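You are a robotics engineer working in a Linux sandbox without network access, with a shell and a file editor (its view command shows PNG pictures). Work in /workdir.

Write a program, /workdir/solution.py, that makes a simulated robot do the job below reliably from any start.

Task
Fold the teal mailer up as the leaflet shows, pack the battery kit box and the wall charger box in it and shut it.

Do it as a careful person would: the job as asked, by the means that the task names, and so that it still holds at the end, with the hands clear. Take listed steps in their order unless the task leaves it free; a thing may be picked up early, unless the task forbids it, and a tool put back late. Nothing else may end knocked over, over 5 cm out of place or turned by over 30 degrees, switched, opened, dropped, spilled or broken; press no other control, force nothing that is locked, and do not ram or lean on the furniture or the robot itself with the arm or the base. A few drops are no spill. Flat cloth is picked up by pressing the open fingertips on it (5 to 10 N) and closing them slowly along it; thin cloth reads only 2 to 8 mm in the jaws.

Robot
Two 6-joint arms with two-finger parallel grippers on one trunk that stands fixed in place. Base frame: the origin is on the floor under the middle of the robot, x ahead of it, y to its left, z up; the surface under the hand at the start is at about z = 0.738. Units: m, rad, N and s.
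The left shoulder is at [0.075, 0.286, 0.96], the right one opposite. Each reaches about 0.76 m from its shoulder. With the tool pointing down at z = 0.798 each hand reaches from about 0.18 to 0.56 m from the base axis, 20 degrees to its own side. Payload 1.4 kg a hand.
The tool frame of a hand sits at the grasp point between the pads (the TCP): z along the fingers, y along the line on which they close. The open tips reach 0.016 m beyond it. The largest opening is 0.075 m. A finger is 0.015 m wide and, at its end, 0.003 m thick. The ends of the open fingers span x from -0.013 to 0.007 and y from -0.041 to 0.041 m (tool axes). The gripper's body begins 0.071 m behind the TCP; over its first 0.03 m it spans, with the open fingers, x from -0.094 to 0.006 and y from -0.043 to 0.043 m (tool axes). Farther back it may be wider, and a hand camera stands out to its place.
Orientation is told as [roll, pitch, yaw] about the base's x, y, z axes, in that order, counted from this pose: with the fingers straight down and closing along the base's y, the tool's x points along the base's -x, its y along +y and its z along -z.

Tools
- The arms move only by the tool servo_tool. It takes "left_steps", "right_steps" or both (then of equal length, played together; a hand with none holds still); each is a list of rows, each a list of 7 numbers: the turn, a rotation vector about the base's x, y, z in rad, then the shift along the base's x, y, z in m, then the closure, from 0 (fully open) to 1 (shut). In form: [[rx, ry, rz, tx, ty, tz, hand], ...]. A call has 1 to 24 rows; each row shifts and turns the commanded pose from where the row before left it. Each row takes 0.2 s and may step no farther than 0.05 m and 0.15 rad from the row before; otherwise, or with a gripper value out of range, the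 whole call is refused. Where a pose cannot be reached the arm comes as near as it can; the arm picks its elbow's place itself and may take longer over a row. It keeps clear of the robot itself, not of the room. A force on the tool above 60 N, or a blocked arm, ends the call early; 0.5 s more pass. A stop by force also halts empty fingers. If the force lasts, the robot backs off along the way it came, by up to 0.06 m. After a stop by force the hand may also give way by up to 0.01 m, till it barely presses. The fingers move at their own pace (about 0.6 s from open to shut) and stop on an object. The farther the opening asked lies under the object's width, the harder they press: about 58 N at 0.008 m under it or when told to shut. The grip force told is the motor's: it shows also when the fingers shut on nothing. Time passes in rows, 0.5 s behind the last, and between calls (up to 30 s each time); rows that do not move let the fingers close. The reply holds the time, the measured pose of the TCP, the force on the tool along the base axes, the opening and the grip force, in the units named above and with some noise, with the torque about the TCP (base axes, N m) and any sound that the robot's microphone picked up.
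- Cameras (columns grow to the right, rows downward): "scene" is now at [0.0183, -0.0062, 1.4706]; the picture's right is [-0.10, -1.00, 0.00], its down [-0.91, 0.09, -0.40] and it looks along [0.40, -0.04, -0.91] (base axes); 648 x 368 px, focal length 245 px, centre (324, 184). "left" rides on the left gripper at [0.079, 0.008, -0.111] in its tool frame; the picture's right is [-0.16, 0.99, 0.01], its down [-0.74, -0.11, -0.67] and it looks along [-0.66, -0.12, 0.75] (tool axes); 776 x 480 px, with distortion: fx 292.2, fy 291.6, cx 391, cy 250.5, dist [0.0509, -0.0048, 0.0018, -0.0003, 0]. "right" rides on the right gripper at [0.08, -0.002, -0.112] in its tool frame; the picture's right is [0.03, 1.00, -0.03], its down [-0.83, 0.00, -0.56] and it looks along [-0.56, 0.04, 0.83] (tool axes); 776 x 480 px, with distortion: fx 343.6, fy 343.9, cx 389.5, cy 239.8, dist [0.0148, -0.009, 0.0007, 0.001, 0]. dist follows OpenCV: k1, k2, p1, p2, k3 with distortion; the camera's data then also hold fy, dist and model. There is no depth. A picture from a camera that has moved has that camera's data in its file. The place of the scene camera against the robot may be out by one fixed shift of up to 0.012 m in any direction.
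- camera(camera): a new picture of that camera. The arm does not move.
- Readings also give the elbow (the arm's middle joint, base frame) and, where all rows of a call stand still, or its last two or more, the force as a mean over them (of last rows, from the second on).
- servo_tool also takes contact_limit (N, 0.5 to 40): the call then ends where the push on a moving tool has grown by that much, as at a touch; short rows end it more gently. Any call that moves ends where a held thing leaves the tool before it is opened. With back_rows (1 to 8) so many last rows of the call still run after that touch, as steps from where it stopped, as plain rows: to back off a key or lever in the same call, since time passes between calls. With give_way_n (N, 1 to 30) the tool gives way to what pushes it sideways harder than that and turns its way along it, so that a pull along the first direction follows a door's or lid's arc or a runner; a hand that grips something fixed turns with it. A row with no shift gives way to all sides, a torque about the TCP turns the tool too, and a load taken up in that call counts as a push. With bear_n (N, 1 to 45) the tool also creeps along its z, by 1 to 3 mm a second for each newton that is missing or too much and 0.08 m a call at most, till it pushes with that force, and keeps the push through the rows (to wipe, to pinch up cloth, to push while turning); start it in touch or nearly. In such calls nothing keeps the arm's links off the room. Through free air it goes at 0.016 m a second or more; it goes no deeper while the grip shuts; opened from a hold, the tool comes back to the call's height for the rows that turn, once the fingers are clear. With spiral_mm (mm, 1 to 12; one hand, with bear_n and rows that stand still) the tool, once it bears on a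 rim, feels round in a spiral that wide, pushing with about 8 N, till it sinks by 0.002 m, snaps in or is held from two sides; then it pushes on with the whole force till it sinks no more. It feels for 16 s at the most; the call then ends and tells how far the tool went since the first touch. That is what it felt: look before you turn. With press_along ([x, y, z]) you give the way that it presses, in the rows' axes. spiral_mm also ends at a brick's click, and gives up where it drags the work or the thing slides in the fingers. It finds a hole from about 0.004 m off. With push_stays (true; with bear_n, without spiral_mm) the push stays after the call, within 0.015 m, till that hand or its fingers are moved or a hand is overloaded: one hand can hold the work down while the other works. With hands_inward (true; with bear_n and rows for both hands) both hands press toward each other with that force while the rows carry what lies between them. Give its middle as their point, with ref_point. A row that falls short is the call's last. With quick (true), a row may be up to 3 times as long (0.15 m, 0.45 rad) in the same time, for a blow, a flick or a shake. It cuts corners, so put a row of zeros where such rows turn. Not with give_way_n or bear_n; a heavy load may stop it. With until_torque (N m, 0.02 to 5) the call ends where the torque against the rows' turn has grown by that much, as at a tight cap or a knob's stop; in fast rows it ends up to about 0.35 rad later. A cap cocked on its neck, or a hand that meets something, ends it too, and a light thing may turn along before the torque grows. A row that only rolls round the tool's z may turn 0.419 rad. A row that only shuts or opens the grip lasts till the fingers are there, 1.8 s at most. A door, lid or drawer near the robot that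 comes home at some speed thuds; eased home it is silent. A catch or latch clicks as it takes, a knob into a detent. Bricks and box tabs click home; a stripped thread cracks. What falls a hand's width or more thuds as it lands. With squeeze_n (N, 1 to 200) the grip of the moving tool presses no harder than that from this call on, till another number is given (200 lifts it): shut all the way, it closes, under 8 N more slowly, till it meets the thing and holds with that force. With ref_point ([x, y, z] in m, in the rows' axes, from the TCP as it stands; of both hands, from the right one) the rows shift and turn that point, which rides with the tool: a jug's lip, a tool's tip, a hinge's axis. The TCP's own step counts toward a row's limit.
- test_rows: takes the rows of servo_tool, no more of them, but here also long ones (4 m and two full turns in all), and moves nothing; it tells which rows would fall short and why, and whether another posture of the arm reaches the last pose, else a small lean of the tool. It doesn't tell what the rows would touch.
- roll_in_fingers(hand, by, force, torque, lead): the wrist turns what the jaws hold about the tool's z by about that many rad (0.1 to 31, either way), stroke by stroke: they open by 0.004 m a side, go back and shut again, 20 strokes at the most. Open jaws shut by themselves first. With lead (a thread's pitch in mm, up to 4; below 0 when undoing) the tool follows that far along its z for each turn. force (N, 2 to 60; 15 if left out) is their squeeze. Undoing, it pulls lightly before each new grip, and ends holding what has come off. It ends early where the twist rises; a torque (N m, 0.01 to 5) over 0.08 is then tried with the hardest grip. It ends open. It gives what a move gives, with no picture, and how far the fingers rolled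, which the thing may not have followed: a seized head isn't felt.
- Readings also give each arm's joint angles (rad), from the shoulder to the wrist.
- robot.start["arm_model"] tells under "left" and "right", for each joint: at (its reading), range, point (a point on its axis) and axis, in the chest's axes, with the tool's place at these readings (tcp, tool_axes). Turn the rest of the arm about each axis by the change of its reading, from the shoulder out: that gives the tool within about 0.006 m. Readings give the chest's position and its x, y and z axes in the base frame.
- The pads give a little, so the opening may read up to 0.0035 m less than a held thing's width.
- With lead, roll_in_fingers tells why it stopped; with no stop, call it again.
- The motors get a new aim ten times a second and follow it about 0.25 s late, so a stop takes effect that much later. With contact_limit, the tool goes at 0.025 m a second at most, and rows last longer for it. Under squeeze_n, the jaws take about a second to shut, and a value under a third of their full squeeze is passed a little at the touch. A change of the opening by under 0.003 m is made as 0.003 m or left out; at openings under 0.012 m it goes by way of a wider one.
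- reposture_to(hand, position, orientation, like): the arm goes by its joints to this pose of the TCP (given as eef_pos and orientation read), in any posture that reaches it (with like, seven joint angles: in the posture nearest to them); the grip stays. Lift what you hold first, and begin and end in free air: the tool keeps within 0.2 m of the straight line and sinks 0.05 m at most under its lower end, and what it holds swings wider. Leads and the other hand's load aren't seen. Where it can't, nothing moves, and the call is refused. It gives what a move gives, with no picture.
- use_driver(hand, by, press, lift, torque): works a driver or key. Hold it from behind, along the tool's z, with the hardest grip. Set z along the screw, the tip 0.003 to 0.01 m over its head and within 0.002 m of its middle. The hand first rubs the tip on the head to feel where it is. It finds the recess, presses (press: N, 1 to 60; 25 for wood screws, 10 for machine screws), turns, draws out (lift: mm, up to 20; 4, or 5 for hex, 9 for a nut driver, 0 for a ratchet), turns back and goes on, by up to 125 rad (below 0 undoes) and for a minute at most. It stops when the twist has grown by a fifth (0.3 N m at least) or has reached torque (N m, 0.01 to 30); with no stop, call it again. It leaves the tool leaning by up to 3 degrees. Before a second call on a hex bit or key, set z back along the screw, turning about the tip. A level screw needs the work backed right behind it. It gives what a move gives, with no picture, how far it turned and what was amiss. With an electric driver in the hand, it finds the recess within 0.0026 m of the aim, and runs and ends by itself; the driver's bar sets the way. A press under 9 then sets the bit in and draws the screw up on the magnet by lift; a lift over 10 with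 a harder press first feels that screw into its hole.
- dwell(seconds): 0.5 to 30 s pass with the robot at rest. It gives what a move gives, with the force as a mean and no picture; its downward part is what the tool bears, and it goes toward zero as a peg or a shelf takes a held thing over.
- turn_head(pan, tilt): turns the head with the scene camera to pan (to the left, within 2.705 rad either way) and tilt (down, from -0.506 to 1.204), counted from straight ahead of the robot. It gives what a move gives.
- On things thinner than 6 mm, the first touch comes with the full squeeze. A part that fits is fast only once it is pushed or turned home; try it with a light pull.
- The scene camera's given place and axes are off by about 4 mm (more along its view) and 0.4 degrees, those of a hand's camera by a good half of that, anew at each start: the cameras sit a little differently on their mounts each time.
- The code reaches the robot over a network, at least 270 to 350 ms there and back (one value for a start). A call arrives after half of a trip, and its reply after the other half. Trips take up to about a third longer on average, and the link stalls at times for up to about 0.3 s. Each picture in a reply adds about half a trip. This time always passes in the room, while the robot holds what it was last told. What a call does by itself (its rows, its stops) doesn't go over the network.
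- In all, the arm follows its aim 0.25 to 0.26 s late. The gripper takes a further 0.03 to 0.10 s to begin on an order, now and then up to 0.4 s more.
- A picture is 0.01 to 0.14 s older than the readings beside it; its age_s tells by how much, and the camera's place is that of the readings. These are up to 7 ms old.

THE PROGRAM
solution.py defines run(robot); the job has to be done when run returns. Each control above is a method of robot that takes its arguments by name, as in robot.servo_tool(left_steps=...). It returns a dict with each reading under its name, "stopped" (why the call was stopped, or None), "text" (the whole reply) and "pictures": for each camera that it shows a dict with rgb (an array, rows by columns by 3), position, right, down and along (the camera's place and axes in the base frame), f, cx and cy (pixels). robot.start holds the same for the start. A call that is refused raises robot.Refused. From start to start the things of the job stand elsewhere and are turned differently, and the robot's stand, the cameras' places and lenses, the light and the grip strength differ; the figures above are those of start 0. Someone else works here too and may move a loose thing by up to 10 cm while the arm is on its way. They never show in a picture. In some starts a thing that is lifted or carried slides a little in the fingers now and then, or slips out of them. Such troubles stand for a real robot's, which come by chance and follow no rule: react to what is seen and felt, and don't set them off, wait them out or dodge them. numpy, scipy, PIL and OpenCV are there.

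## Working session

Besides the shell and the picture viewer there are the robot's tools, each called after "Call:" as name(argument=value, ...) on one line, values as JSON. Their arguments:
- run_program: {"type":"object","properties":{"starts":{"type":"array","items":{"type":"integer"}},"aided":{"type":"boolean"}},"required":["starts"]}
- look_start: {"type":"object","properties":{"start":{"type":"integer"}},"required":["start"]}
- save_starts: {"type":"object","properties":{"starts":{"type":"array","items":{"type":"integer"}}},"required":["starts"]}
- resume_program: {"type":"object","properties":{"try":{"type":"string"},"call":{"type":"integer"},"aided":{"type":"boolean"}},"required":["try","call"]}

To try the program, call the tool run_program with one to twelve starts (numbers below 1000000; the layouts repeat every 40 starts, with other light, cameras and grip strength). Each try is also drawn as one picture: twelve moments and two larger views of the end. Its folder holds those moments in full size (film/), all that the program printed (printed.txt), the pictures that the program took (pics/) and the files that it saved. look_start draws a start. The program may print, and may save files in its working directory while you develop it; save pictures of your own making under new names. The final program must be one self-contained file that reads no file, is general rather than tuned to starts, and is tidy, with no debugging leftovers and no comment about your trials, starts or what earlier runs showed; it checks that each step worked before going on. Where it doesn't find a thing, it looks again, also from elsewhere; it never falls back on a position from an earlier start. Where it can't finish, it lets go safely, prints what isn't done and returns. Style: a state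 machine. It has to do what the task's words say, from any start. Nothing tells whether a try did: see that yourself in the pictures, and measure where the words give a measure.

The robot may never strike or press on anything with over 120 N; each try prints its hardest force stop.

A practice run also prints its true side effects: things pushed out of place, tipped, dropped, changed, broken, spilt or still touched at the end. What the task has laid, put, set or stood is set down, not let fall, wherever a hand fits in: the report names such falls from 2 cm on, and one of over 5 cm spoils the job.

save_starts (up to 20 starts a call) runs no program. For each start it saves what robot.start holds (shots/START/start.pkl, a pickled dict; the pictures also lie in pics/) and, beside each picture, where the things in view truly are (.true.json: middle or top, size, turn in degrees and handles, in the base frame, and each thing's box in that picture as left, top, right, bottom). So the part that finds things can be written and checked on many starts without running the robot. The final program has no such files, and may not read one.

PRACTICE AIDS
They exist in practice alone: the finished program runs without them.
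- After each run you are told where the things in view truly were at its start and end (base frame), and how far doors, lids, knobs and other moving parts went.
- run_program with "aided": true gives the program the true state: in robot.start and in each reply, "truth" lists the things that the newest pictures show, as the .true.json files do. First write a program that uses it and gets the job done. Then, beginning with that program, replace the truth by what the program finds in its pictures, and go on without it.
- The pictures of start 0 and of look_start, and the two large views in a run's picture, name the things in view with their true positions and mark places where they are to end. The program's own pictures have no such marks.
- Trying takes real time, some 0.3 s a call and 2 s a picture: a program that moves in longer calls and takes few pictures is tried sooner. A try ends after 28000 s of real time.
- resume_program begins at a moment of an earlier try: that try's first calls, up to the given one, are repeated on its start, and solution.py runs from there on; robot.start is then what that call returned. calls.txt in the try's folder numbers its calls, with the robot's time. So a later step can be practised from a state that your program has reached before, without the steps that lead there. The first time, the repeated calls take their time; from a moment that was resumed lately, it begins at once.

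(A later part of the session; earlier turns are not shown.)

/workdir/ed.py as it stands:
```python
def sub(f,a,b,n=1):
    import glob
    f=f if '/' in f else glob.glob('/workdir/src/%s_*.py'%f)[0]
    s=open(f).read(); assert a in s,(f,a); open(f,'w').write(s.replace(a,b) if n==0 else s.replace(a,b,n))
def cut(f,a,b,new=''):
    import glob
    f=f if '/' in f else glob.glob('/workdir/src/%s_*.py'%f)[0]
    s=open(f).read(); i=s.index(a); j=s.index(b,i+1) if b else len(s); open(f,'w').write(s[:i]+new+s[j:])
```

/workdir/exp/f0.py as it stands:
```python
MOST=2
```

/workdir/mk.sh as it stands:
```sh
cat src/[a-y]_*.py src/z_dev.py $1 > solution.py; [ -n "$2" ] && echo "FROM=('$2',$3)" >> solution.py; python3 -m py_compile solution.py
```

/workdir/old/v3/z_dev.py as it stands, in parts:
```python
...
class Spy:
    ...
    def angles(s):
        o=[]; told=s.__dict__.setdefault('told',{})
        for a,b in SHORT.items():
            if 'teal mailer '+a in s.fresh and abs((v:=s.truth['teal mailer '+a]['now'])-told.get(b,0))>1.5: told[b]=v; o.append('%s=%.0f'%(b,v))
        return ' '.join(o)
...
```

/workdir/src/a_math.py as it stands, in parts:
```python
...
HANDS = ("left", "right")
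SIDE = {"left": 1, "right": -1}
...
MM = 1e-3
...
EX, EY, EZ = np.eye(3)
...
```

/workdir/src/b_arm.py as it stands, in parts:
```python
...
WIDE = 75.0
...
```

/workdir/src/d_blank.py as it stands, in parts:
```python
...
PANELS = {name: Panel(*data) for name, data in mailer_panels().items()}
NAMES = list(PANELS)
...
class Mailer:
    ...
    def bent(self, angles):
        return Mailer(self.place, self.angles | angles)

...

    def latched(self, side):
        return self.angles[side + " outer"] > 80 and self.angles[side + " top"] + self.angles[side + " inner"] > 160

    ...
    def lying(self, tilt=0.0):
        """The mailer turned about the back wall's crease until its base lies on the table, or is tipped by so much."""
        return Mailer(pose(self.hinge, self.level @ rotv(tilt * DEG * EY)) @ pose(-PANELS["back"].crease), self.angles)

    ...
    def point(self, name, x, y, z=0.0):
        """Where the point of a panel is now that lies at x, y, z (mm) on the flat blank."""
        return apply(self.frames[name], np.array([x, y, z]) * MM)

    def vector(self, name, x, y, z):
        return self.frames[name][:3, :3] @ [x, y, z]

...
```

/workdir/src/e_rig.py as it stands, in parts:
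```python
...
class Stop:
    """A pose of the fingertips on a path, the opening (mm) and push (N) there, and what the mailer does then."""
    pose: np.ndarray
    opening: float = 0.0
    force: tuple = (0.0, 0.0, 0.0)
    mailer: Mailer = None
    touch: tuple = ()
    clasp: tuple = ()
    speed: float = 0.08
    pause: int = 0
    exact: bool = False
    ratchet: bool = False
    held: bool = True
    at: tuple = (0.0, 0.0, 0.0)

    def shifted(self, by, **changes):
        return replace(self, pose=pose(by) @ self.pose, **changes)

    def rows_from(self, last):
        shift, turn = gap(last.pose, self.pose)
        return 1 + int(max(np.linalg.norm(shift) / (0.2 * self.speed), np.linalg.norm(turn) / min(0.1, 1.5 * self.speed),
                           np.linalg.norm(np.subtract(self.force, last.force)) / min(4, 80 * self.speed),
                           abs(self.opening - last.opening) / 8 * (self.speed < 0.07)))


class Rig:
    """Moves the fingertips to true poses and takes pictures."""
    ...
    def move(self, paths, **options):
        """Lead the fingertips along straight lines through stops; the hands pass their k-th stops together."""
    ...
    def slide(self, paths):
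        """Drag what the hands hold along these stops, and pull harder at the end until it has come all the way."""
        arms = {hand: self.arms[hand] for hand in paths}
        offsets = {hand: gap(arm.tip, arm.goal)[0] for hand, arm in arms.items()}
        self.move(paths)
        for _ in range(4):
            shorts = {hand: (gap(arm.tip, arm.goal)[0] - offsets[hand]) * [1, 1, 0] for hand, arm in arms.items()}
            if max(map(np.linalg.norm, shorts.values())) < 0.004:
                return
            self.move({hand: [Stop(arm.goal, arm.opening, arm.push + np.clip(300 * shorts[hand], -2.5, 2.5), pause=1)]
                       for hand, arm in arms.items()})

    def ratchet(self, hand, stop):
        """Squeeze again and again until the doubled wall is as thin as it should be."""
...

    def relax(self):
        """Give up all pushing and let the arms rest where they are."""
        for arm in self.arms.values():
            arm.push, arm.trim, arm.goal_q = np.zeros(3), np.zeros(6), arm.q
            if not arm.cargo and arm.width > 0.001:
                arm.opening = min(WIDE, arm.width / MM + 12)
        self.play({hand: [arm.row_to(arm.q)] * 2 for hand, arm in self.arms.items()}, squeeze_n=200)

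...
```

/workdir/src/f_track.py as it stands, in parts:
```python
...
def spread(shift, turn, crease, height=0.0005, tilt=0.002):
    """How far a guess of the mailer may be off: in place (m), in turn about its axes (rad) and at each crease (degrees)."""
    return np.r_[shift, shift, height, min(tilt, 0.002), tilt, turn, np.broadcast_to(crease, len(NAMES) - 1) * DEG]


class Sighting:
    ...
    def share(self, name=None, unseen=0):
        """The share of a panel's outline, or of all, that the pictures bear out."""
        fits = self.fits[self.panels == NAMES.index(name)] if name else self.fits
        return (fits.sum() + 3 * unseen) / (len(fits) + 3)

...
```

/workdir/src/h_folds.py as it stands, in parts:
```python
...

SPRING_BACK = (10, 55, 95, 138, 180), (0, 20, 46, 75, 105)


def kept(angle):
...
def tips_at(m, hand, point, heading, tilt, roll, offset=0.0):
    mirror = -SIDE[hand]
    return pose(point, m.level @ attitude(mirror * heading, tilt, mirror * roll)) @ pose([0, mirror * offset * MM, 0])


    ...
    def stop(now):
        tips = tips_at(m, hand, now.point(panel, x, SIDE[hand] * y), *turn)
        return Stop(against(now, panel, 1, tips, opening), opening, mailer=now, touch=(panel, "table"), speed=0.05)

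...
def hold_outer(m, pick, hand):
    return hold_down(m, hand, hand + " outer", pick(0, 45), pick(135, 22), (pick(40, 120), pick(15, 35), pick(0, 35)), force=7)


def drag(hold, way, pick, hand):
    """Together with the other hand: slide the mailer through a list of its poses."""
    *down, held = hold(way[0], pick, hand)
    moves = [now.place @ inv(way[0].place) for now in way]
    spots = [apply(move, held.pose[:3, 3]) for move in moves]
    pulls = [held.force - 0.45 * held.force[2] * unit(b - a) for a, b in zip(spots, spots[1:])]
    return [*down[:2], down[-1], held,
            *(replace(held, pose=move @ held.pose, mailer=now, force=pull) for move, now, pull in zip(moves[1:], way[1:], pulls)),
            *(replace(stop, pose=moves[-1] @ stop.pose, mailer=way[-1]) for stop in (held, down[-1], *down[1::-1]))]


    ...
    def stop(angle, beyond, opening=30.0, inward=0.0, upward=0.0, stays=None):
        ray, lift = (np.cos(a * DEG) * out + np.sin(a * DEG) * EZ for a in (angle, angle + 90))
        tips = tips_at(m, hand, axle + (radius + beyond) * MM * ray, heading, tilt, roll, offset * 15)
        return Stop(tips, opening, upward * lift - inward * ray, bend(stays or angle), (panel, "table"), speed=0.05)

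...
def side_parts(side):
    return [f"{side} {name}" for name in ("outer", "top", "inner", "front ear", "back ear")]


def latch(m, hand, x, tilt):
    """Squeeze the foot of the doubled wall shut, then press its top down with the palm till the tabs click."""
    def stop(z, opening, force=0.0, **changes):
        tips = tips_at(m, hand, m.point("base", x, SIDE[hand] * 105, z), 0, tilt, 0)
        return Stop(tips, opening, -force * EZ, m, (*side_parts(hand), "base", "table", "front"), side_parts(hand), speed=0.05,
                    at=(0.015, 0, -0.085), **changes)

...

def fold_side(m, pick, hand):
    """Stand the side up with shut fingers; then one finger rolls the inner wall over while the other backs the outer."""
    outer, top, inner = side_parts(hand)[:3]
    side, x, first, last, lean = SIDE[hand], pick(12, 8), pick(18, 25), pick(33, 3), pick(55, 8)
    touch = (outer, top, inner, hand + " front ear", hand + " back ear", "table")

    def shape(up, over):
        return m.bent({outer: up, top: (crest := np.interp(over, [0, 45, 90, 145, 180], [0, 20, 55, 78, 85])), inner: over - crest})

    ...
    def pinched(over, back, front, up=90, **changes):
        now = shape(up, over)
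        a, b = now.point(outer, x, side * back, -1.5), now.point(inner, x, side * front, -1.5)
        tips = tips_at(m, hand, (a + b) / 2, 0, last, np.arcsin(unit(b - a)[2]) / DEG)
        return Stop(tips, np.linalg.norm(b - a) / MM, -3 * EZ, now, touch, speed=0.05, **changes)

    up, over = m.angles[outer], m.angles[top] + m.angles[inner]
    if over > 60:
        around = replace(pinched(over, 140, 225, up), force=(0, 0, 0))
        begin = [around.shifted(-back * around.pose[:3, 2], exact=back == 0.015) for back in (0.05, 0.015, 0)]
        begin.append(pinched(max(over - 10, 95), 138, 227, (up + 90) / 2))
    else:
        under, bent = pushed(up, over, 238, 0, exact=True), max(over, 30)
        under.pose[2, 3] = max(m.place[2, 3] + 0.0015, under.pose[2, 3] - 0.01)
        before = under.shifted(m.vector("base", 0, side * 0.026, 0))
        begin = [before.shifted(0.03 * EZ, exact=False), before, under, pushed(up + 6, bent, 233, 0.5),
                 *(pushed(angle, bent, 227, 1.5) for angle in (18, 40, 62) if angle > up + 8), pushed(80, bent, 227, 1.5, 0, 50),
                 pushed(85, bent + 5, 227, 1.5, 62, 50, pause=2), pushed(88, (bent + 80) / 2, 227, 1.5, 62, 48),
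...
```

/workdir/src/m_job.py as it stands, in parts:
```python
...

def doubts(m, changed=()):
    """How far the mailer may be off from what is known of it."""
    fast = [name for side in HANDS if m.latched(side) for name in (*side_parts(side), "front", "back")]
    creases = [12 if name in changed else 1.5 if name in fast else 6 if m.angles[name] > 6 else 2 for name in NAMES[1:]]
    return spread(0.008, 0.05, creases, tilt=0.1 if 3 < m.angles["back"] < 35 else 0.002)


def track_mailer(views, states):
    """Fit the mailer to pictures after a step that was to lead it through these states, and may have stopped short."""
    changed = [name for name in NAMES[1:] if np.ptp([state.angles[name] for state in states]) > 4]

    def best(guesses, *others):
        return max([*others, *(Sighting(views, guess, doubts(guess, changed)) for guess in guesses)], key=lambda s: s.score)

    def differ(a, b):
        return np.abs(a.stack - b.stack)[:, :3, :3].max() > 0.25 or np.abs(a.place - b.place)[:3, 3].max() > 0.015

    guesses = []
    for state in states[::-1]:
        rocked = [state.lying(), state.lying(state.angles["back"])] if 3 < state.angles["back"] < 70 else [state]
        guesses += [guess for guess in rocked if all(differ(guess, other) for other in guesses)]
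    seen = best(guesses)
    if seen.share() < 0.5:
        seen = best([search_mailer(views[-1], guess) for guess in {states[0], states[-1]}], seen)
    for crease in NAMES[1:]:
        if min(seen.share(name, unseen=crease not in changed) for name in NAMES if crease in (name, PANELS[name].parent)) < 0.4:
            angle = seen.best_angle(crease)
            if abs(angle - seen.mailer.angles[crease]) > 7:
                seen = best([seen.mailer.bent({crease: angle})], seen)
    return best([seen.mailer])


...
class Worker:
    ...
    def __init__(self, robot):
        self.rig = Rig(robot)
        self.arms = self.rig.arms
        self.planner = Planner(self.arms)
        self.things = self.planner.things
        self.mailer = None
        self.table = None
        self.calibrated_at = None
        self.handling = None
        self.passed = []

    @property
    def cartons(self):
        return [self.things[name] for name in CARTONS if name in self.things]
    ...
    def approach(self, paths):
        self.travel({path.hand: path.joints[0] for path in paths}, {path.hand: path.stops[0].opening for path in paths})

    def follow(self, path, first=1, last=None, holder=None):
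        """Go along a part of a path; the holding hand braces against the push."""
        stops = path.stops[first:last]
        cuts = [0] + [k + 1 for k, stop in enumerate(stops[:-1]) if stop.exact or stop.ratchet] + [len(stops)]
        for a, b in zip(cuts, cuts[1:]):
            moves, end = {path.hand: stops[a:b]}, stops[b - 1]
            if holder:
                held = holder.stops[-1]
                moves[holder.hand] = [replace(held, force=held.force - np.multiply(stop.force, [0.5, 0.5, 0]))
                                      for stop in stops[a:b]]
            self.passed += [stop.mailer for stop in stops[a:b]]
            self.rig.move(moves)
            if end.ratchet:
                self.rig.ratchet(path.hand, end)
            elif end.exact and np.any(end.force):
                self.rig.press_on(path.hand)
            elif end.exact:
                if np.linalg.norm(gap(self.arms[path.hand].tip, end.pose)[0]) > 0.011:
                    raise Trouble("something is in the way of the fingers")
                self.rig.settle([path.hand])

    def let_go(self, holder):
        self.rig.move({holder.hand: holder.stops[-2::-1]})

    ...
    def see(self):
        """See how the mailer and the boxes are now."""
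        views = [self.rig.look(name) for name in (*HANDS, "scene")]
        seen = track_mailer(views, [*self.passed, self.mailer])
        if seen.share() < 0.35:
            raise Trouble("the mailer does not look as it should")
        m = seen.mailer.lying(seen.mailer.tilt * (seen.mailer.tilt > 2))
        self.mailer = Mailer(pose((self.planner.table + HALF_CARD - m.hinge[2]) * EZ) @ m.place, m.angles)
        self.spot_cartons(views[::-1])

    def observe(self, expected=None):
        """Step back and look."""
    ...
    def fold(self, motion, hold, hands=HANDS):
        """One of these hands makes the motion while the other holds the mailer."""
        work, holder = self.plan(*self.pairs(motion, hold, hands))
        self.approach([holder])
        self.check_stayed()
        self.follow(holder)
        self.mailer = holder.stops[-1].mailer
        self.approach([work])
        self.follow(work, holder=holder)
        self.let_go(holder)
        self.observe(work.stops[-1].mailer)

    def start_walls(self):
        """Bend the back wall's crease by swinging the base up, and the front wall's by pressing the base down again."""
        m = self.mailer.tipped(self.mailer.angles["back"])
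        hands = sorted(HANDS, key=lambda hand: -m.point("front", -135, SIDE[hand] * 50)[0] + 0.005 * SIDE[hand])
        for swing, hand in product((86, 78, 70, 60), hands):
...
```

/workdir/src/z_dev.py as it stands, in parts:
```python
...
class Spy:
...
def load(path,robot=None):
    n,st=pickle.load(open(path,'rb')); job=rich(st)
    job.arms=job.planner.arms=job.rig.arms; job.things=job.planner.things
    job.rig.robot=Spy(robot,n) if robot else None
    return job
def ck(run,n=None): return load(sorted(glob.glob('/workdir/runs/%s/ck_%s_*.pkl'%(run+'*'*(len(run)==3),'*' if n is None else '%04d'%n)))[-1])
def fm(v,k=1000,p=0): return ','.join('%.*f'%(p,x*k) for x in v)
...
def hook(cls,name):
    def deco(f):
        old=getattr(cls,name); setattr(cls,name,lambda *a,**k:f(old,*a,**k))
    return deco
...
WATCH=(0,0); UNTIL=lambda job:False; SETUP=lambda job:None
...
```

```bash
cd /workdir && awk '($1>=406 && $1<=432)' runs/079_start2/moves.txt | cut -c1-130; cat src/i_room.py
```

```text
410 |l -10,42,3 e-2.8,-0.8,-0.4 F2,1,22 p0,0,-18 w0.0 q1.94 |r -14,-136,4 e2.4,0.6,1.2 F-1,-0,9 p0,0,-7 w0.0 q1.91
411 |l -10,47,1 e-21.1,0.7,-1.6 F-12,-1,25 p8,1,-18 w0.0 q1.90 |r -16,-134,3 e9.4,-4.6,0.9 F6,-3,6 p-2,2,-7 w0.0 q1.96
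412 |l -10,48,1 e-21.6,2.0,-1.5 F-14,-2,23 p10,1,-18 w0.0 q1.90 |r -16,-134,3 e8.4,-4.1,0.9 F7,-4,6 p-4,4,-7 w0.0 q1.96
413 |l -5,50,2 e-16.4,4.3,-1.2 F-14,-1,22 p13,1,-18 w0.0 q1.90 |r -19,-130,3 e5.6,-0.6,0.9 F9,-6,7 p-6,5,-7 w0.0 q1.97
414 |l 28,51,3 e16.8,4.8,-0.1 F-11,0,13 p15,-0,-18 w0.0 q1.89 |r -46,-114,3 e-22.3,16.0,0.4 F4,-3,10 p-7,6,-7 w0.0 q1.97
415 |l 46,46,3 e34.5,-0.5,0.1 F-7,3,10 p12,-2,-18 w0.0 q1.89 |r -56,-111,2 e-31.4,18.8,-0.3 F3,2,4 p-5,3,-7 w0.0 q1.98
416 |l 18,51,38 e6.8,4.7,0.1 F-0,0,-2 p0,0,0 w0.0 q1.87 |r -23,-120,38 e2.4,9.7,0.6 F-1,1,-2 p0,0,0 w0.0 q1.92
425 |l -2,29,3 e-2.6,-1.1,-0.4 F2,1,21 p0,0,-18 w0.0 q1.79 |r -36,-122,5 e-0.8,-0.1,1.1 F-1,-0,12 p0,0,-7 w0.0 q2.09
426 |l -28,26,3 e-2.2,-2.9,0.0 F9,-0,15 p-8,-0,-18 w0.0 q1.92 |r -51,-125,5 e0.3,0.7,0.8 F5,1,5 p-3,-1,-7 w0.0 q2.13
427 |l -23,27,38 e2.5,-0.8,-0.4 F0,1,-2 p0,0,0 w0.0 q1.86 |r -46,-123,39 e5.1,2.5,-0.2 F1,1,-2 p0,0,0 w0.0 q2.09


# ---------------------------------------------------------------- where things should lie

WORK_PLACE = np.array([0.425, 0.07, 0.0])
FLAT_PLACE = np.array([0.402, 0.11, 4 * DEG])
WORK_LEEWAY = np.array([0.012, 0.07, 5 * DEG])


def laid_out(points, spots):
    """The points, given in a thing's own frame, for each of its spots (x, y, heading)."""
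    x, y, heading = np.asarray(spots).T[..., None]
    u, v, z = np.asarray(points).T
    return np.stack(np.broadcast_arrays(x + u * np.cos(heading) - v * np.sin(heading),
                                        y + u * np.sin(heading) + v * np.cos(heading), z), -1)


def spot_of(thing):
    return np.r_[thing.place[:2, 3], thing.heading]


def all_spots(xs, ys, headings):
    return np.stack(np.meshgrid(xs, ys, np.multiply(headings, DEG)), -1).reshape(-1, 3)


def outline_points(m):
    panel, point = (column[(EDGES[3] > 0) & EDGES[4]][::3] for column in EDGES[:2])
    return np.einsum("nij,nj->ni", m.stack[panel, :3, :3], point) + m.stack[panel, :3, 3]


def awkwardness(m, table, spots):
    """How badly the mailer would lie at each spot for the next folds."""
    def lack(points, wanted):
        return np.maximum(wanted - table.gaps(laid_out(points, spots)).min(1), 0)

    x, y, heading = np.asarray(spots).T
    flat = m.angles["back"] < 16 or m.angles["front"] < 25
    cost = (((spots - (FLAT_PLACE if flat else WORK_PLACE)) / WORK_LEEWAY) ** 2).sum(1)
    if flat:
        # Where the leaflet leaves no room, the flat blank may lie nearer if it is turned away from the robot's deck.
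        nearest = np.interp(heading * np.sign(y) / DEG, [-45, -25, 10, 20, 30, 45, 50, 65],
                            [0.5, 0.395, 0.395, 0.385, 0.36, 0.32, 0.32, 0.4])
        cost = np.sqrt(cost) + (np.maximum(nearest - x, 0) / 0.005) ** 2 + (np.maximum(np.abs(y) - 0.22, 0) / 0.02) ** 2
    else:
        beside = [(u, side * v, table.z + z) for side in (1, -1) for u in (-0.02, 0.05) for v, z in ((0.28, 0), (0.33, 0.005))]
        cost += np.minimum(lack(beside, 0) / 0.005, 2) ** 2
    corners = laid_out([(u, v, 0) for u, v in ((-0.05, 0.1), (-0.05, -0.1), (0, 0.15), (0, -0.15))], spots)
    overhang = np.maximum(-sample(table.rim, on_grid(corners)).min(1), 0)
    across = laid_out([(0, v, 0) for v in np.arange(-0.25, 0.25, 0.01)], spots)
    uneven = sample(table.plain, on_grid(across)).min(1) < 0.005
    return cost + (lack(outline_points(m.at(0, 0, 0)), table.margin) / 0.004) ** 2 + (overhang / 0.005) ** 2 + uneven


def best_spot(m, table):
    spots = all_spots(np.arange(0.305, 0.45, 0.01), np.arange(-0.2, 0.3, 0.015), range(-48, 49, 4))
    return spots[awkwardness(m, table, spots).argmin()]


def sliding_way(m, table, goal):
    """Poses of the mailer from here to the goal, drawn back towards the robot where it would meet something."""
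    start, points = spot_of(m), outline_points(m.at(0, 0, 0))
    way = [m]
    for spot in np.linspace(start, goal, 3 + int(np.linalg.norm((goal - start) * [1, 1, 0.25]) / 0.05))[1:-1]:
        nearer = spot - np.outer(np.arange(0, 0.06, 0.005), EX)
        room = np.minimum(table.gaps(laid_out(points, nearer)).min(1), table.margin)
        way.append(m.at(*nearer[(room + 0.2 * nearer[:, 0]).argmax()]))
    return way + [m.at(*goal)]


def working_zone(m, table):
    """For each cell, how far it lies outside the room that the mailer and the hands will need."""
    way = sliding_way(m, table, best_spot(m, table))
    raised = way[-1].bent({wall: max(m.angles[wall], 42) for wall in ("front", "back")})
    way += sliding_way(raised, table, best_spot(raised, table))
    beside = [way[-1].point("base", x, side * y) for x, y in ((-170, 200), (-70, 390), (100, 390), (300, 260)) for side in (1, -1)]
    return distance_to(np.any([hull(beside)] + [hull(outline_points(now)) for now in way], 0)) - 0.01


def footprint(carton, margin=0.0):
    return [(x * carton.size[0], y * (carton.size[1] + 2 * margin), 0) for x in (-0.5, 0, 0.5) for y in (-0.5, 0, 0.5)]


def taken(mailer, cartons):
    """For each cell, how far it lies from the mailer and the boxes."""
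    return distance_to(np.any([hull(apply(mailer.frames[name], PANELS[name].corners)) for name in NAMES]
                              + [hull(apply(carton.place, footprint(carton))) for carton in cartons], 0))


def crowding(carton, spots, distance, margin=0.0):
    """How far a box at each spot would reach into what a map of distances stands for."""
    return np.maximum(-sample(distance, on_grid(laid_out(footprint(carton, margin), spots))).min(1), 0)


def stretch(hand, spots):
    """How far a box at each spot lies beyond where the hand grips it with ease."""
    x, y = (spots[:, :2] - SHOULDER[hand]).T
    return np.hypot(x, y) - 0.46 - 0.1 * np.cos(spots[:, 2] - np.arctan2(y, x)) ** 2


def parking_spots(carton, hand, table, zone, others):
    """Places for a box outside the working zone, the best first."""
    spots = all_spots(np.arange(0.22, 0.62, 0.02), SIDE[hand] * np.arange(-0.1, 0.7, 0.02), range(-90, 91, 30))
    x, y = (spots[:, :2] - SHOULDER[hand]).T
    cost = (crowding(carton, spots, zone) / 0.01 + crowding(carton, spots, np.minimum(table.plain - 0.003, others - 0.02), 0.015) / 0.002
            + np.maximum(stretch(hand, spots), 0) / 0.01 + np.abs(np.hypot(x, y) - 0.36) / 0.1
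            + np.linalg.norm(spots[:, :2] - WORK_PLACE[:2], axis=1) / 0.15)
    chosen = []
    for _ in range(25):
        chosen.append(spots[cost.argmin()])
        cost[np.abs((spots - chosen[-1]) * [1, 1, 0.1]).max(1) < 0.045] = np.inf
    return [flat_pose(x, y, table.z, heading) for x, y, heading in chosen]


def nearer_spot(carton, hand, table, others):
    """A place that a box can slide to in a straight line, and where it can be gripped."""
    moves = all_spots(np.arange(-0.24, 0.05, 0.015), np.arange(-0.21, 0.22, 0.015), range(-60, 61, 15))
    length, start, room = np.hypot(*moves.T[:2]), spot_of(carton), np.minimum(table.plain, others - 0.008)
    cost = (np.maximum(stretch(hand, start + moves), 0) / 0.01 + length / 0.1 + np.abs(moves[:, 2]) * 0.15 / (length + 0.01)
            + sum(crowding(carton, start + u * moves, room) for u in (0.2, 0.4, 0.6, 0.8, 1)) / 0.008 + 10 * (length < 0.04))
    x, y, heading = start + moves[cost.argmin()]
    return flat_pose(x, y, table.z, heading)
```

```bash
cd /workdir && cat > tmp/e1.py <<'E'
import sys; sys.path.insert(0,'/workdir')
from ed import *
sub('e',"np.clip(300 * shorts[hand], -2.5, 2.5)","np.clip(200 * shorts[hand], -1.5, 1.5)")
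sub('e',"    ratchet: bool = False\n","    then: str = None\n")
sub('e','''    """A pose of the fingertips on a path, the opening (mm) and push (N) there, and what the mailer does then."""''',
'''    """A pose of the fingertips on a path, the opening (mm) and push (N) there, and what the mailer does then.

    The fingers may touch and clasp what is named. The push acts at a point told from the fingertips."""''')
sub('e','''    def relax(self):''','''    def press_home(self, hand, stop):
        """Press harder and harder, with the fingers tight and loose by turns, until the tabs click."""
        arm = self.arms[hand]
        for opening in (16, 8.5, 14, 8.5, 14):
            if not self.clicks:
                more = np.clip(52 - np.linalg.norm(arm.force), -4, 4)
                self.move({hand: [replace(stop, opening=opening, force=arm.push - more * EZ)]})

    def relax(self):''')
cut('h',"    def stop(z, opening, force=0.0, **changes):\n        tips = tips_at(m, hand, m.point(\"base\", x","def fold_side",'''    def stop(z, opening, force=0.0, tilt=tilt, **changes):
        tips = tips_at(m, hand, m.point("base", x, SIDE[hand] * 105, z), 0, tilt, 0)
        return Stop(tips, opening, -force * EZ, m, (*side_parts(hand), "base", "table", "front"), side_parts(hand), speed=0.05,
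                    at=(0.008, 0, -0.087), **changes)

    return [stop(12, 0, 3, pause=3, then="ratchet"), stop(13, 12.5, pause=2), stop(12, 12.5, 6, 42),
            stop(11, 12.5, 38, 42, pause=6, then="press_home"), stop(13, 16, 0, 42), stop(14, 44), stop(95, 44)]


''')
sub('h',"""    *down, held = hold(way[0], pick, hand)
""","""    *down, held = hold(way[0], pick, hand)
    held.force = -8 * EZ
""")
sub('h',"pick(15, 35), pick(0, 35)), force=7)","pick(15, 35), pick(0, 35)))")
sub('m',"if stop.exact or stop.ratchet]","if stop.exact or stop.then]")
sub('m',"""            if end.ratchet:
                self.rig.ratchet(path.hand, end)""","""            if end.then:
                getattr(self.rig, end.then)(path.hand, end)""")
cut('m',"def doubts","def track_mailer",'''def hidden_creases(m):
    """The creases that can hardly be seen under a side wall that is rolled over."""
    return [name for side in HANDS for name in side_parts(side)[1 if m.rolled(side) else 3:] if m.angles[side + " outer"] > 30]


def doubts(m, changed=()):
    """How far the mailer may be off from what is known of it."""
    fast = [name for side in HANDS if m.latched(side) for name in (side + " outer", "front", "back")]
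    creases = [0.5 if name in hidden_creases(m) else 12 if name in changed else 1.5 if name in fast else 6 if m.angles[name] > 6 else 2
               for name in NAMES[1:]]
    return spread(0.008, 0.05, creases, tilt=0.1 if 3 < m.angles["back"] < 35 else 0.002)


''')
sub('m',"""        if min(seen.share(name, unseen=crease not in changed) for name in NAMES if crease in (name, PANELS[name].parent)) < 0.4:
""","""        shares = [seen.share(name, unseen=crease not in changed) for name in NAMES if crease in (name, PANELS[name].parent)]
        if min(shares) < 0.4 and crease not in hidden_creases(seen.mailer):
""")
sub('m',"""        m = seen.mailer.lying(seen.mailer.tilt * (seen.mailer.tilt > 2))
""","""        m = seen.mailer.lying(seen.mailer.tilt * (seen.mailer.tilt > 2))
        for side in filter(m.rolled, HANDS):
            m = m.bent(dict(zip(side_parts(side), [90] * 5 if side in self.clicked else [88, 50, 105, 90, 90])))
        self.clicked = set(filter(m.latched, HANDS))
""")
sub('m',"""        self.passed = []

    @property""","""        self.passed = []
        self.clicked = set()

    @property""")
sub('m',"""        self.approach([work])
        self.follow(work, holder=holder)
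        self.let_go(holder)""","""        self.approach([work])
        self.rig.clicks = 0
        try:
            self.follow(work, holder=holder)
        finally:
            if motion is fold_side:
                self.passed.append(self.mailer.bent(dict(zip(side_parts(work.hand), SPRUNG_SIDE))))
                self.clicked |= {work.hand} if self.rig.clicks else set()
        self.let_go(holder)""")
sub('h',"SPRING_BACK = (10, 55, 95, 138, 180), (0, 20, 46, 75, 105)\n","SPRING_BACK = (10, 55, 95, 138, 180), (0, 20, 46, 75, 105)\nSPRUNG_SIDE = 50, 40, 67\n")
sub('d',"""    def latched(self, side):
        return self.angles[side + " outer"] > 80 and self.angles""","""    def rolled(self, side):
        \"\"\"An outer wall stays upright only if the inner wall is rolled over it.\"\"\"
        return self.angles[side + " outer"] > 78

    def latched(self, side):
        return self.rolled(side) and self.angles""")
sub('h',"""        around = replace(pinched(over, 140, 225, up), force=(0, 0, 0))
""","""        around = pinched(over, 140, 225, up)
        around.force, around.opening = (0, 0, 0), min(around.opening + 10, WIDE)
""")
sub('z',"    job.rig.robot=Spy(robot,n) if robot else None\n","    job.rig.robot=Spy(robot,n) if robot else None\n    job.__dict__.setdefault('clicked',set())\n")
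E
python3 tmp/e1.py && sh mk.sh exp/f0.py 079_start2 376
```

```text
(no output)
```

Call:
resume_program(try="079_start2", call=376, aided=true)

```text
start 2: the program ran to its end; ended at 1003 s after 42 calls; force stops 0; side effects: post box right side is still touched; post box right inner is still touched; post box left side is still touched; post box left inner is still touched; picture: runs/081_start2/film.png
truly, at the start (base frame, m): teal mailer middle [0.398, 0.146, 0.751], turned -84.0 degrees; battery kit box middle [0.638, -0.102, 0.758], turned -115.0 degrees; teal mailer inside top [0.402, 0.147, 0.752], turned -84.0 degrees; wall charger box middle [0.327, -0.211, 0.763], turned 118.0 degrees; teal mailer front wall middle [0.298, 0.136, 0.751], turned to 0.0 degrees (shut 90.0, open 0.0); teal mailer left front ear middle [0.285, 0.27, 0.751], turned to -0.0 degrees (shut 90.0, open 0.0); teal mailer left outer wall middle [0.383, 0.288, 0.751], turned to 0.0 degrees (shut 90.0, open 0.0); teal mailer back wall middle [0.499, 0.156, 0.751], turned to -0.0 degrees (shut 90.0, open 0.0); teal mailer left wall top middle [0.38, 0.326, 0.751], turned to 0.0 degrees (shut 90.0, open 0.0); teal mailer left back ear middle [0.483, 0.291, 0.751], turned to 0.0 degrees (shut 90.0, open 0.0); teal mailer right front ear middle [0.313, 0.002, 0.751], turned to -0.0 degrees (shut 90.0, open 0.0); teal mailer left inner wall middle [0.376, 0.363, 0.751], turned to 0.0 degrees (shut 90.0, open 0.0); teal mailer right outer wall middle [0.413, 0.004, 0.751], turned to 0.0 degrees (shut 90.0, open 0.0); teal mailer right wall top middle [0.417, -0.034, 0.751], turned to 0.0 degrees (shut 90.0, open 0.0); teal mailer right back ear middle [0.511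, 0.022, 0.751], turned to 0.0 degrees (shut 90.0, open 0.0); teal mailer lid middle [0.598, 0.167, 0.751], turned to -0.0 degrees (shut 90.0, open 0.0)
truly, at the end (base frame, m): teal mailer middle [0.183, 0.2, 0.976], turned -166.0 degrees; battery kit box middle [0.378, -0.477, 0.758], turned 179.0 degrees; teal mailer inside top [0.183, 0.196, 0.977], turned -166.0 degrees; wall charger box middle [0.392, -0.376, 0.763], turned 0.0 degrees; teal mailer left inner wall middle [0.277, 0.223, 1.026], turned to 121.9 degrees (shut 90.0, open 0.0); teal mailer left outer wall middle [0.283, 0.225, 1.023], turned to 90.4 degrees (shut 90.0, open 0.0); teal mailer left wall top middle [0.276, 0.223, 1.058], turned to 57.6 degrees (shut 90.0, open 0.0); teal mailer left front ear middle [0.27, 0.263, 1.025], turned to 89.9 degrees (shut 90.0, open 0.0); teal mailer left lid wing middle [0.308, 0.144, 1.121], turned to -2.9 degrees (shut 90.0, open 0.0); teal mailer back wall middle [0.197, 0.13, 1.009], turned to 83.3 degrees (shut 90.0, open 0.0); teal mailer front wall middle [0.162, 0.267, 1.011], turned to 83.9 degrees (shut 90.0, open 0.0); teal mailer lid middle [0.189, 0.115, 1.107], turned to 0.5 degrees (shut 90.0, open 0.0); teal mailer right inner wall middle [0.147, 0.193, 0.881], turned to -4.1 degrees (shut 90.0, open 0.0); teal mailer right wall top middle [0.121, 0.186, 0.907], turned to -4.6 degrees (shut 90.0, open 0.0); teal mailer right outer wall middle [0.099, 0.18, 0.936], turned to -121.3 degrees (shut 90.0, open 0.0); teal mailer right back ear middle [0.084, 0.132, 0.999], turned to 81.1 degrees (shut 90.0, open 0.0)
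truly, parts that move: teal mailer front wall turns from 90 (shut) to 0 (open) degrees: 0 at the start, 0 to 83.9 on the way, 83.9 at the end; teal mailer left front ear turns from 90 (shut) to 0 (open) degrees: -0 at the start, -0 to 100.8 on the way, 89.9 at the end; teal mailer left outer wall turns from 90 (shut) to 0 (open) degrees: 0 at the start, 0 to 91.6 on the way, 90.4 at the end; teal mailer back wall turns from 90 (shut) to 0 (open) degrees: -0 at the start, -0 to 84.4 on the way, 83.3 at the end; teal mailer left wall top turns from 90 (shut) to 0 (open) degrees: 0 at the start, 0 to 69.8 on the way, 57.6 at the end; teal mailer left back ear turns from 90 (shut) to 0 (open) degrees: 0 at the start, 0 to 99.9 on the way, 89.3 at the end; teal mailer right front ear turns from 90 (shut) to 0 (open) degrees: -0 at the start, -0 to 84.7 on the way, 83.9 at the end; teal mailer left inner wall turns from 90 (shut) to 0 (open) degrees: 0 at the start, 0 to 128.7 on the way, 121.9 at the end
```

```bash
cd /workdir && cat runs/081_start2/log.txt | cut -c1-200
```

```text
resumed /workdir/runs/079_start2/ck_0376_.pkl
376 PLAN fold_side l[20,18,33,55]D15@18 r[-13,35,40,28,9]  6s
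   [392] left hand out of reach, approached as far as the arm can: row 4 (row 4: the arm would meet the robot's body; s
   [393] left hand out of reach, approached as far as the arm can: row 1 (row 1: the arm would meet the robot's body; s
   [394] left hand out of reach, approached as far as the arm can: row 1 (row 1: the arm would meet the robot's body; s
   [395] left hand out of reach, approached as far as the arm can: row 1 (row 1: the arm would meet the robot's body; s
   [396] left hand out of reach, approached as far as the arm can: row 1 (row 1: the arm would meet the robot's body; s
   [397] left hand out of reach, approached as far as the arm can: row 1 (row 1: the arm would meet the robot's body; s
   [397] stopped in row 2 (right hand): the arm was blocked (hand on something outside); the commanded pose is now the 
In state sides: stopped in row 2 (right hand): the arm was blocked (hand on something outside); the commanded pose is now the measured one
 403 saw 0.71 @387,49/-177.3  F=42(84) B=68(83) lid=-0(3) lFE=102(90) lBE=-1(90) lO=-5(89) lT=0(59) lI=3(106) rFE=-30(84) rO=96(-0) 3s
In state recover: an arm finds no free way
 410 saw 0.50 @323,82/-178.2  F=102(84) B=70(83) lFE=-4(89) lBE=0(89) lO=4(88) lT=-4(49) lI=-7(98) rBE=90(82) rW=75(1) rO=102(-0) 3s
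 418 saw 0.03 @299,82/-174.7  F=125(84) B=100(83) lid=17(0) lFE=-4(90) lBE=100 lW=50(-3) lO=-2(90) lT=-9(58) lI=-1(122) rBE=90(81) rO=130(-121) rT=50(-5) rI=105(-4) 4s
In state recover: the mailer does not look as it should
END recover 418 real 149 cpu 19
```

```bash
cd /workdir && cut -c1-130 runs/081_start2/moves.txt | tail -n +4; cat > exp/w1.py <<'E'
MOST=1; WATCH=(386,520,'left'); STEP=False
UNTIL=lambda job:job.rig.robot.n>380
@hook(Rig,'ratchet')
def _(old,s,*a):
    old(s,*a); globals()['STEP']=True
def latch(m, hand, x, tilt):
    def stop(z, opening, force=0.0, tilt=tilt, **changes):
        tips = tips_at(m, hand, m.point("base", x, SIDE[hand] * 105, z), 0, tilt, 0)
        return Stop(tips, opening, -force * EZ, m, (*side_parts(hand), "base", "table", "front"), side_parts(hand), speed=0.05,
                    at=(0.008, 0, -0.087), **changes)
    return [stop(12, 0, 3, pause=3, then="ratchet"), stop(13, 11.5, pause=2), *(stop(7, 11.5, f, 35, pause=3) for f in (6,14,20,25,30,34,38)),
            stop(7, 14.5, 38, 35, pause=3), stop(13, 16, 0, 35), stop(14, 44), stop(95, 44)]
E
sh mk.sh exp/w1.py 079_start2 376
```

```text
390 |l 20,106,13 e0.6,1.1,0.7 F-5,2,6 p0,0,-3 w8.8 q2.20 |r -18,-36,2 e-5.5,-1.3,-1.8 F-0,-1,22 p0,0,-18 w0.0 q1.83
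397 |l 32,100,27 e11.8,-5.1,16.3 F-3,1,7 p0,0,-38 w11.8 q2.36 |r -14,-34,5 e-1.0,0.9,0.7 F-1,-4,9 p0,0,-18 w0.0 q1.75
399 |r -41,-71,77 e-5.6,-1.8,-14.5 F2,2,0 p0,0,0 w0.0 q1.82
400 |l -47,103,80 e-8.7,-0.9,-13.4 F3,-2,-1 p0,0,0 w24.0 q2.48
406 |l 71,-104,143 e10.2,1.0,-13.2 F-2,-1,-2 p0,0,0 w36.0 q2.43
407 |r 77,160,292 e6.8,0.7,-11.2 F2,2,-2 p0,0,0 w0.0 q1.38
```

Call:
resume_program(try="079_start2", call=376, aided=true)

```text
start 2: the program ran to its end; ended at 1005 s after 51 calls; force stops 0; side effects: none; picture: runs/082_start2/film.png
truly, at the start (base frame, m): teal mailer middle [0.398, 0.146, 0.751], turned -84.0 degrees; battery kit box middle [0.638, -0.102, 0.758], turned -115.0 degrees; teal mailer inside top [0.402, 0.147, 0.752], turned -84.0 degrees; wall charger box middle [0.327, -0.211, 0.763], turned 118.0 degrees; teal mailer front wall middle [0.298, 0.136, 0.751], turned to 0.0 degrees (shut 90.0, open 0.0); teal mailer left front ear middle [0.285, 0.27, 0.751], turned to -0.0 degrees (shut 90.0, open 0.0); teal mailer left outer wall middle [0.383, 0.288, 0.751], turned to 0.0 degrees (shut 90.0, open 0.0); teal mailer back wall middle [0.499, 0.156, 0.751], turned to -0.0 degrees (shut 90.0, open 0.0); teal mailer left wall top middle [0.38, 0.326, 0.751], turned to 0.0 degrees (shut 90.0, open 0.0); teal mailer left back ear middle [0.483, 0.291, 0.751], turned to 0.0 degrees (shut 90.0, open 0.0); teal mailer right front ear middle [0.313, 0.002, 0.751], turned to -0.0 degrees (shut 90.0, open 0.0); teal mailer left inner wall middle [0.376, 0.363, 0.751], turned to 0.0 degrees (shut 90.0, open 0.0); teal mailer right outer wall middle [0.413, 0.004, 0.751], turned to 0.0 degrees (shut 90.0, open 0.0); teal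 mailer right wall top middle [0.417, -0.034, 0.751], turned to 0.0 degrees (shut 90.0, open 0.0); teal mailer right back ear middle [0.511, 0.022, 0.751], turned to 0.0 degrees (shut 90.0, open 0.0); teal mailer lid middle [0.598, 0.167, 0.751], turned to -0.0 degrees (shut 90.0, open 0.0)
truly, at the end (base frame, m): teal mailer middle [0.418, 0.051, 0.751], turned -90.0 degrees; battery kit box middle [0.378, -0.477, 0.758], turned 179.0 degrees; teal mailer inside top [0.422, 0.051, 0.752], turned -90.0 degrees; wall charger box middle [0.392, -0.376, 0.763], turned 0.0 degrees; teal mailer left lid wing middle [0.492, 0.173, 0.885], turned to 1.4 degrees (shut 90.0, open 0.0); teal mailer right lid wing middle [0.49, -0.073, 0.885], turned to 0.6 degrees (shut 90.0, open 0.0); teal mailer tuck flap middle [0.49, 0.05, 0.98], turned to 0.2 degrees (shut 90.0, open 0.0); teal mailer left inner wall middle [0.419, 0.17, 0.821], turned to 71.1 degrees (shut 90.0, open 0.0); teal mailer lid middle [0.492, 0.05, 0.884], turned to 7.1 degrees (shut 90.0, open 0.0); teal mailer left back ear middle [0.46, 0.159, 0.787], turned to 82.0 degrees (shut 90.0, open 0.0); teal mailer left front ear middle [0.378, 0.159, 0.787], turned to 84.6 degrees (shut 90.0, open 0.0); teal mailer right back ear middle [0.458, -0.059, 0.787], turned to 81.7 degrees (shut 90.0, open 0.0); teal mailer right front ear middle [0.377, -0.057, 0.787], turned to 84.7 degrees (shut 90.0, open 0.0); teal mailer left outer wall middle [0.419, 0.181, 0.777], turned to 50.6 degrees (shut 90.0, open 0.0); teal mailer right outer wall middle [0.417, -0.092, 0.751], turned to -0.2 degrees (shut 90.0, open 0.0); teal mailer right wall top middle [0.417, -0.13, 0.751], turned to 0.2 degrees (shut 90.0, open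 0.0)
truly, parts that move: teal mailer front wall turns from 90 (shut) to 0 (open) degrees: 0 at the start, 0 to 83.6 on the way, 83.6 at the end; teal mailer left front ear turns from 90 (shut) to 0 (open) degrees: -0 at the start, -0 to 99 on the way, 84.6 at the end; teal mailer left outer wall turns from 90 (shut) to 0 (open) degrees: 0 at the start, 0 to 91.4 on the way, 50.6 at the end; teal mailer back wall turns from 90 (shut) to 0 (open) degrees: -0 at the start, -0 to 84.4 on the way, 83.5 at the end; teal mailer left wall top turns from 90 (shut) to 0 (open) degrees: 0 at the start, 0 to 69.7 on the way, 40.4 at the end; teal mailer left back ear turns from 90 (shut) to 0 (open) degrees: 0 at the start, 0 to 98.2 on the way, 82 at the end; teal mailer right front ear turns from 90 (shut) to 0 (open) degrees: -0 at the start, -0 to 84.7 on the way, 84.7 at the end; teal mailer left inner wall turns from 90 (shut) to 0 (open) degrees: 0 at the start, 0 to 123.7 on the way, 71.1 at the end
```

```bash
cd /workdir && cat runs/082_start2/log.txt | sed 's/lFE=90 lBE=90//' | cut -c1-200; cut -c1-58 runs/082_start2/moves.txt | tail -n +4
```

```text
resumed /workdir/runs/079_start2/ck_0376_.pkl
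376 PLAN fold_side l[17,18,32,55] r[-13,35,40,28,9]  2s
   390 true  lO=90 lT=56 lI=124
   392 true  lO=90 lT=58 lI=121
   [393] stopped in row 5 (left hand): the held thing left the tool; the commanded pose is now the measured one
   395 true  lO=90 lT=59 lI=119
   397 true  lO=90 lT=62 lI=116
   399 true  lO=90 lT=65 lI=113
   401 true  lO=90 lT=68 lI=110
   403 true  lO=90 lT=70 lI=109
   405 true  lO=90 lT=70 lI=109
   407 true  lO=90 lT=70 lI=109
   409 true  lO=90 lT=70 lI=109
   411 true  lO=90 lT=64 lI=111
   413 true lFE=89 lBE=89 lO=89 lT=55 lI=102
   415 true lO=51 lT=40 lI=71
   417 true lO=51 lT=40 lI=71
   419 true lO=51 lT=40 lI=71
 427 saw 0.87   lO=50 lT=57(40) lI=56(71) 2s
END clear 427 real 120 cpu 6
389 |l 20,105,16 e3.4,0.0,3.8 F-4,2,6 p0,0,-3 w8.5 q2.19 |
391 |l 20,105,16 e3.9,0.1,3.9 F0,1,-1 p0,0,0 w10.3 q2.19 |
394 |l 23,103,13 e5.6,-2.3,5.4 F-2,1,13 p0,0,-6 w11.5 q2.2
396 |l 23,101,13 e6.4,-3.8,5.8 F-2,0,21 p0,0,-14 w11.5 q2.
398 |l 21,101,10 e4.6,-4.1,3.2 F-2,0,26 p0,0,-20 w11.5 q2.
400 |l 19,102,7 e1.7,-3.3,-0.1 F-2,-0,28 p0,0,-25 w11.2 q2
402 |l 19,102,7 e2.5,-3.4,-0.2 F-1,-0,31 p0,0,-30 w11.2 q2
404 |l 20,101,7 e2.9,-4.0,-0.1 F-0,-0,35 p0,0,-34 w11.2 q2
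406 |l 20,100,7 e3.1,-4.9,-0.1 F-0,1,38 p0,0,-38 w11.5 q2.
408 |l 20,99,7 e3.2,-6.2,-0.1 F-0,-2,38 p0,0,-38 w14.3 q2.
410 |l 21,103,12 e4.6,-1.7,-0.6 F1,-0,-4 p0,0,0 w14.5 q2.2
412 |l 22,98,15 e5.4,-6.7,1.0 F-3,0,0 p0,0,0 w43.7 q2.19 |
414 |l 19,103,95 e2.2,-1.9,0.3 F-0,-1,-2 p0,0,0 w43.7 q2.0
416 |r -15,-36,5 e-2.5,-1.3,0.3 F3,-0,3 p0,0,0 w0.0 q1.84
418 |r -14,-33,33 e-1.5,1.8,-5.8 F-1,-1,-2 p0,0,0 w0.0 q1.
```

```bash
cd /workdir && cat > exp/w1.py <<'E'
MOST=1; WATCH=(386,520,'left'); STEP=False
UNTIL=lambda job:job.rig.robot.n>380
def mark(s,*a): globals()['STEP']=True
Rig.mark=mark
def latch(m, hand, x, tilt):
    def stop(z, opening, force=0.0, tilt=35, **changes):
        off = max(min(opening, 34) / 2 - 4.7, 0) * (z < 13.5)
        tips = tips_at(m, hand, m.point("base", x, SIDE[hand] * (105 - off), z), 0, tilt, 0)
        return Stop(tips, opening, force * m.vector("base", 0.25, 0, -1), m, (*side_parts(hand), "base", "table", "front"), side_parts(hand), speed=0.05,
                    at=(0.008, SIDE[hand] * (off - 3) * MM, -0.087), **changes)
    return [stop(12, 32, 3, pause=2, then="mark"), *(stop(6, 32, f, pause=3) for f in (15,28,38)), stop(6, 22, 38, pause=3), stop(6, 15, 38, pause=3),
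            stop(6, 8, 38, pause=3), stop(6, 0, 38, pause=3), stop(6, 13, 38, pause=3), stop(13, 16, 0), stop(14, 44), stop(95, 44)]
E
sh mk.sh exp/w1.py 079_start2 376
```

```text
(no output)
```

Call:
resume_program(try="079_start2", call=376, aided=true)

```text
start 2: the program ran to its end; ended at 1008 s after 52 calls; force stops 0; side effects: none; picture: runs/083_start2/film.png
truly, at the start (base frame, m): teal mailer middle [0.398, 0.146, 0.751], turned -84.0 degrees; battery kit box middle [0.638, -0.102, 0.758], turned -115.0 degrees; teal mailer inside top [0.402, 0.147, 0.752], turned -84.0 degrees; wall charger box middle [0.327, -0.211, 0.763], turned 118.0 degrees; teal mailer front wall middle [0.298, 0.136, 0.751], turned to 0.0 degrees (shut 90.0, open 0.0); teal mailer left front ear middle [0.285, 0.27, 0.751], turned to -0.0 degrees (shut 90.0, open 0.0); teal mailer left outer wall middle [0.383, 0.288, 0.751], turned to 0.0 degrees (shut 90.0, open 0.0); teal mailer back wall middle [0.499, 0.156, 0.751], turned to -0.0 degrees (shut 90.0, open 0.0); teal mailer left wall top middle [0.38, 0.326, 0.751], turned to 0.0 degrees (shut 90.0, open 0.0); teal mailer left back ear middle [0.483, 0.291, 0.751], turned to 0.0 degrees (shut 90.0, open 0.0); teal mailer right front ear middle [0.313, 0.002, 0.751], turned to -0.0 degrees (shut 90.0, open 0.0); teal mailer left inner wall middle [0.376, 0.363, 0.751], turned to 0.0 degrees (shut 90.0, open 0.0); teal mailer right outer wall middle [0.413, 0.004, 0.751], turned to 0.0 degrees (shut 90.0, open 0.0); teal mailer right wall top middle [0.417, -0.034, 0.751], turned to 0.0 degrees (shut 90.0, open 0.0); teal mailer right back ear middle [0.511, 0.022, 0.751], turned to 0.0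 degrees (shut 90.0, open 0.0); teal mailer lid middle [0.598, 0.167, 0.751], turned to -0.0 degrees (shut 90.0, open 0.0)
truly, at the end (base frame, m): teal mailer middle [0.418, 0.051, 0.751], turned -91.0 degrees; battery kit box middle [0.378, -0.477, 0.758], turned 179.0 degrees; teal mailer inside top [0.422, 0.051, 0.752], turned -91.0 degrees; wall charger box middle [0.392, -0.376, 0.763], turned 0.0 degrees; teal mailer right lid wing middle [0.491, -0.073, 0.885], turned to 0.6 degrees (shut 90.0, open 0.0); teal mailer left lid wing middle [0.493, 0.173, 0.885], turned to 1.4 degrees (shut 90.0, open 0.0); teal mailer tuck flap middle [0.492, 0.05, 0.98], turned to 0.2 degrees (shut 90.0, open 0.0); teal mailer left inner wall middle [0.42, 0.171, 0.822], turned to 75.1 degrees (shut 90.0, open 0.0); teal mailer lid middle [0.492, 0.05, 0.884], turned to 7.1 degrees (shut 90.0, open 0.0); teal mailer left back ear middle [0.46, 0.159, 0.787], turned to 82.0 degrees (shut 90.0, open 0.0); teal mailer right back ear middle [0.458, -0.059, 0.787], turned to 81.7 degrees (shut 90.0, open 0.0); teal mailer left front ear middle [0.379, 0.159, 0.787], turned to 84.6 degrees (shut 90.0, open 0.0); teal mailer right front ear middle [0.376, -0.056, 0.787], turned to 84.7 degrees (shut 90.0, open 0.0); teal mailer left outer wall middle [0.42, 0.181, 0.778], turned to 50.7 degrees (shut 90.0, open 0.0); teal mailer right outer wall middle [0.416, -0.092, 0.751], turned to -0.2 degrees (shut 90.0, open 0.0); teal mailer right wall top middle [0.416, -0.13, 0.751], turned to 0.2 degrees (shut 90.0, open 0.0)
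truly, parts that move: teal mailer front wall turns from 90 (shut) to 0 (open) degrees: 0 at the start, 0 to 83.3 on the way, 83.3 at the end; teal mailer left front ear turns from 90 (shut) to 0 (open) degrees: -0 at the start, -0 to 111.6 on the way, 84.6 at the end; teal mailer left outer wall turns from 90 (shut) to 0 (open) degrees: 0 at the start, 0 to 92.5 on the way, 50.7 at the end; teal mailer back wall turns from 90 (shut) to 0 (open) degrees: -0 at the start, -0 to 84.4 on the way, 83.2 at the end; teal mailer left wall top turns from 90 (shut) to 0 (open) degrees: 0 at the start, 0 to 62.8 on the way, 35.7 at the end; teal mailer left back ear turns from 90 (shut) to 0 (open) degrees: 0 at the start, 0 to 109 on the way, 82 at the end; teal mailer right front ear turns from 90 (shut) to 0 (open) degrees: -0 at the start, -0 to 84.7 on the way, 84.7 at the end; teal mailer left inner wall turns from 90 (shut) to 0 (open) degrees: 0 at the start, 0 to 127.8 on the way, 75.1 at the end
```

```bash
cd /workdir && cat runs/083_start2/log.txt | sed 's/lFE=90 lBE=90//' | cut -c1-200; cut -c1-58 runs/083_start2/moves.txt | tail -n +4
```

```text
resumed /workdir/runs/079_start2/ck_0376_.pkl
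376 PLAN fold_side l[12,18,32,55] r[-13,35,40,28,9]  1s
   [389] stopped in row 13 (left hand): the held thing left the tool; the commanded pose is now the measured one
   [390] stopped in row 6 (left hand): the held thing left the tool; the commanded pose is now the measured one
   392 true  lO=90 lT=28 lI=128
   394 true  lO=90 lT=29 lI=127
   396 true  lO=90 lT=30 lI=127
   [397] stopped in row 6 (left hand): the held thing left the tool; the commanded pose is now the measured one
   399 true  lO=90 lT=34 lI=124
   [400] stopped in row 5 (left hand): the held thing left the tool; the commanded pose is now the measured one
   402 true  lO=90 lT=49 lI=120
   404 true  lO=90 lT=55 lI=120
   406 true  lO=90 lT=60 lI=120
   408 true  lO=90 lT=60 lI=120
   410 true  lO=90 lT=62 lI=114
   412 true  lO=90 lT=63 lI=112
   414 true lFE=89 lBE=89 lO=89 lT=53 lI=102
   416 true lO=51 lT=36 lI=75
   418 true lO=51 lT=36 lI=75
   420 true lO=51 lT=36 lI=75
 428 saw 0.87   lO=50 lT=55(36) lI=57(75) 2s
END clear 428 real 122 cpu 6
391 |l 17,94,14 e4.9,0.8,2.0 F-0,1,6 p1,0,-3 w33.0 q2.24 |
393 |l 18,94,14 e5.7,-0.2,7.9 F-4,0,25 p4,0,-15 w32.8 q2.2
395 |l 16,94,10 e4.1,0.1,4.1 F-6,-0,34 p7,0,-28 w32.5 q2.2
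398 |l 15,95,8 e2.6,0.9,1.8 F-13,1,49 p10,0,-38 w32.0 q2.2
401 |l 15,99,8 e3.4,0.4,2.5 F-10,-4,41 p10,0,-38 w20.3 q2.
403 |l 15,103,7 e3.2,0.4,1.4 F-13,-5,41 p10,0,-38 w13.5 q2
405 |l 15,105,7 e3.5,-0.3,1.4 F-12,-5,42 p10,0,-38 w9.0 q2
407 |l 16,105,7 e3.6,-0.4,1.3 F-13,-4,42 p10,0,-38 w8.5 q2
409 |l 18,103,8 e5.7,-1.3,2.3 F-13,-1,42 p10,0,-38 w12.7 q
411 |l 18,102,12 e5.5,0.3,-0.7 F1,1,1 p0,0,0 w15.5 q2.26 |
413 |l 18,96,14 e5.7,-9.1,-0.4 F1,-4,1 p0,0,0 w44.2 q2.27 
415 |l 8,104,86 e-4.2,-1.2,-9.3 F-0,0,-2 p0,0,0 w44.2 q2.1
417 |r -15,-36,4 e-2.5,-1.0,-0.4 F2,-1,7 p0,0,0 w0.0 q1.84
419 |r -18,-34,28 e-5.1,0.8,-10.7 F1,-0,-3 p0,0,0 w0.0 q1.
```

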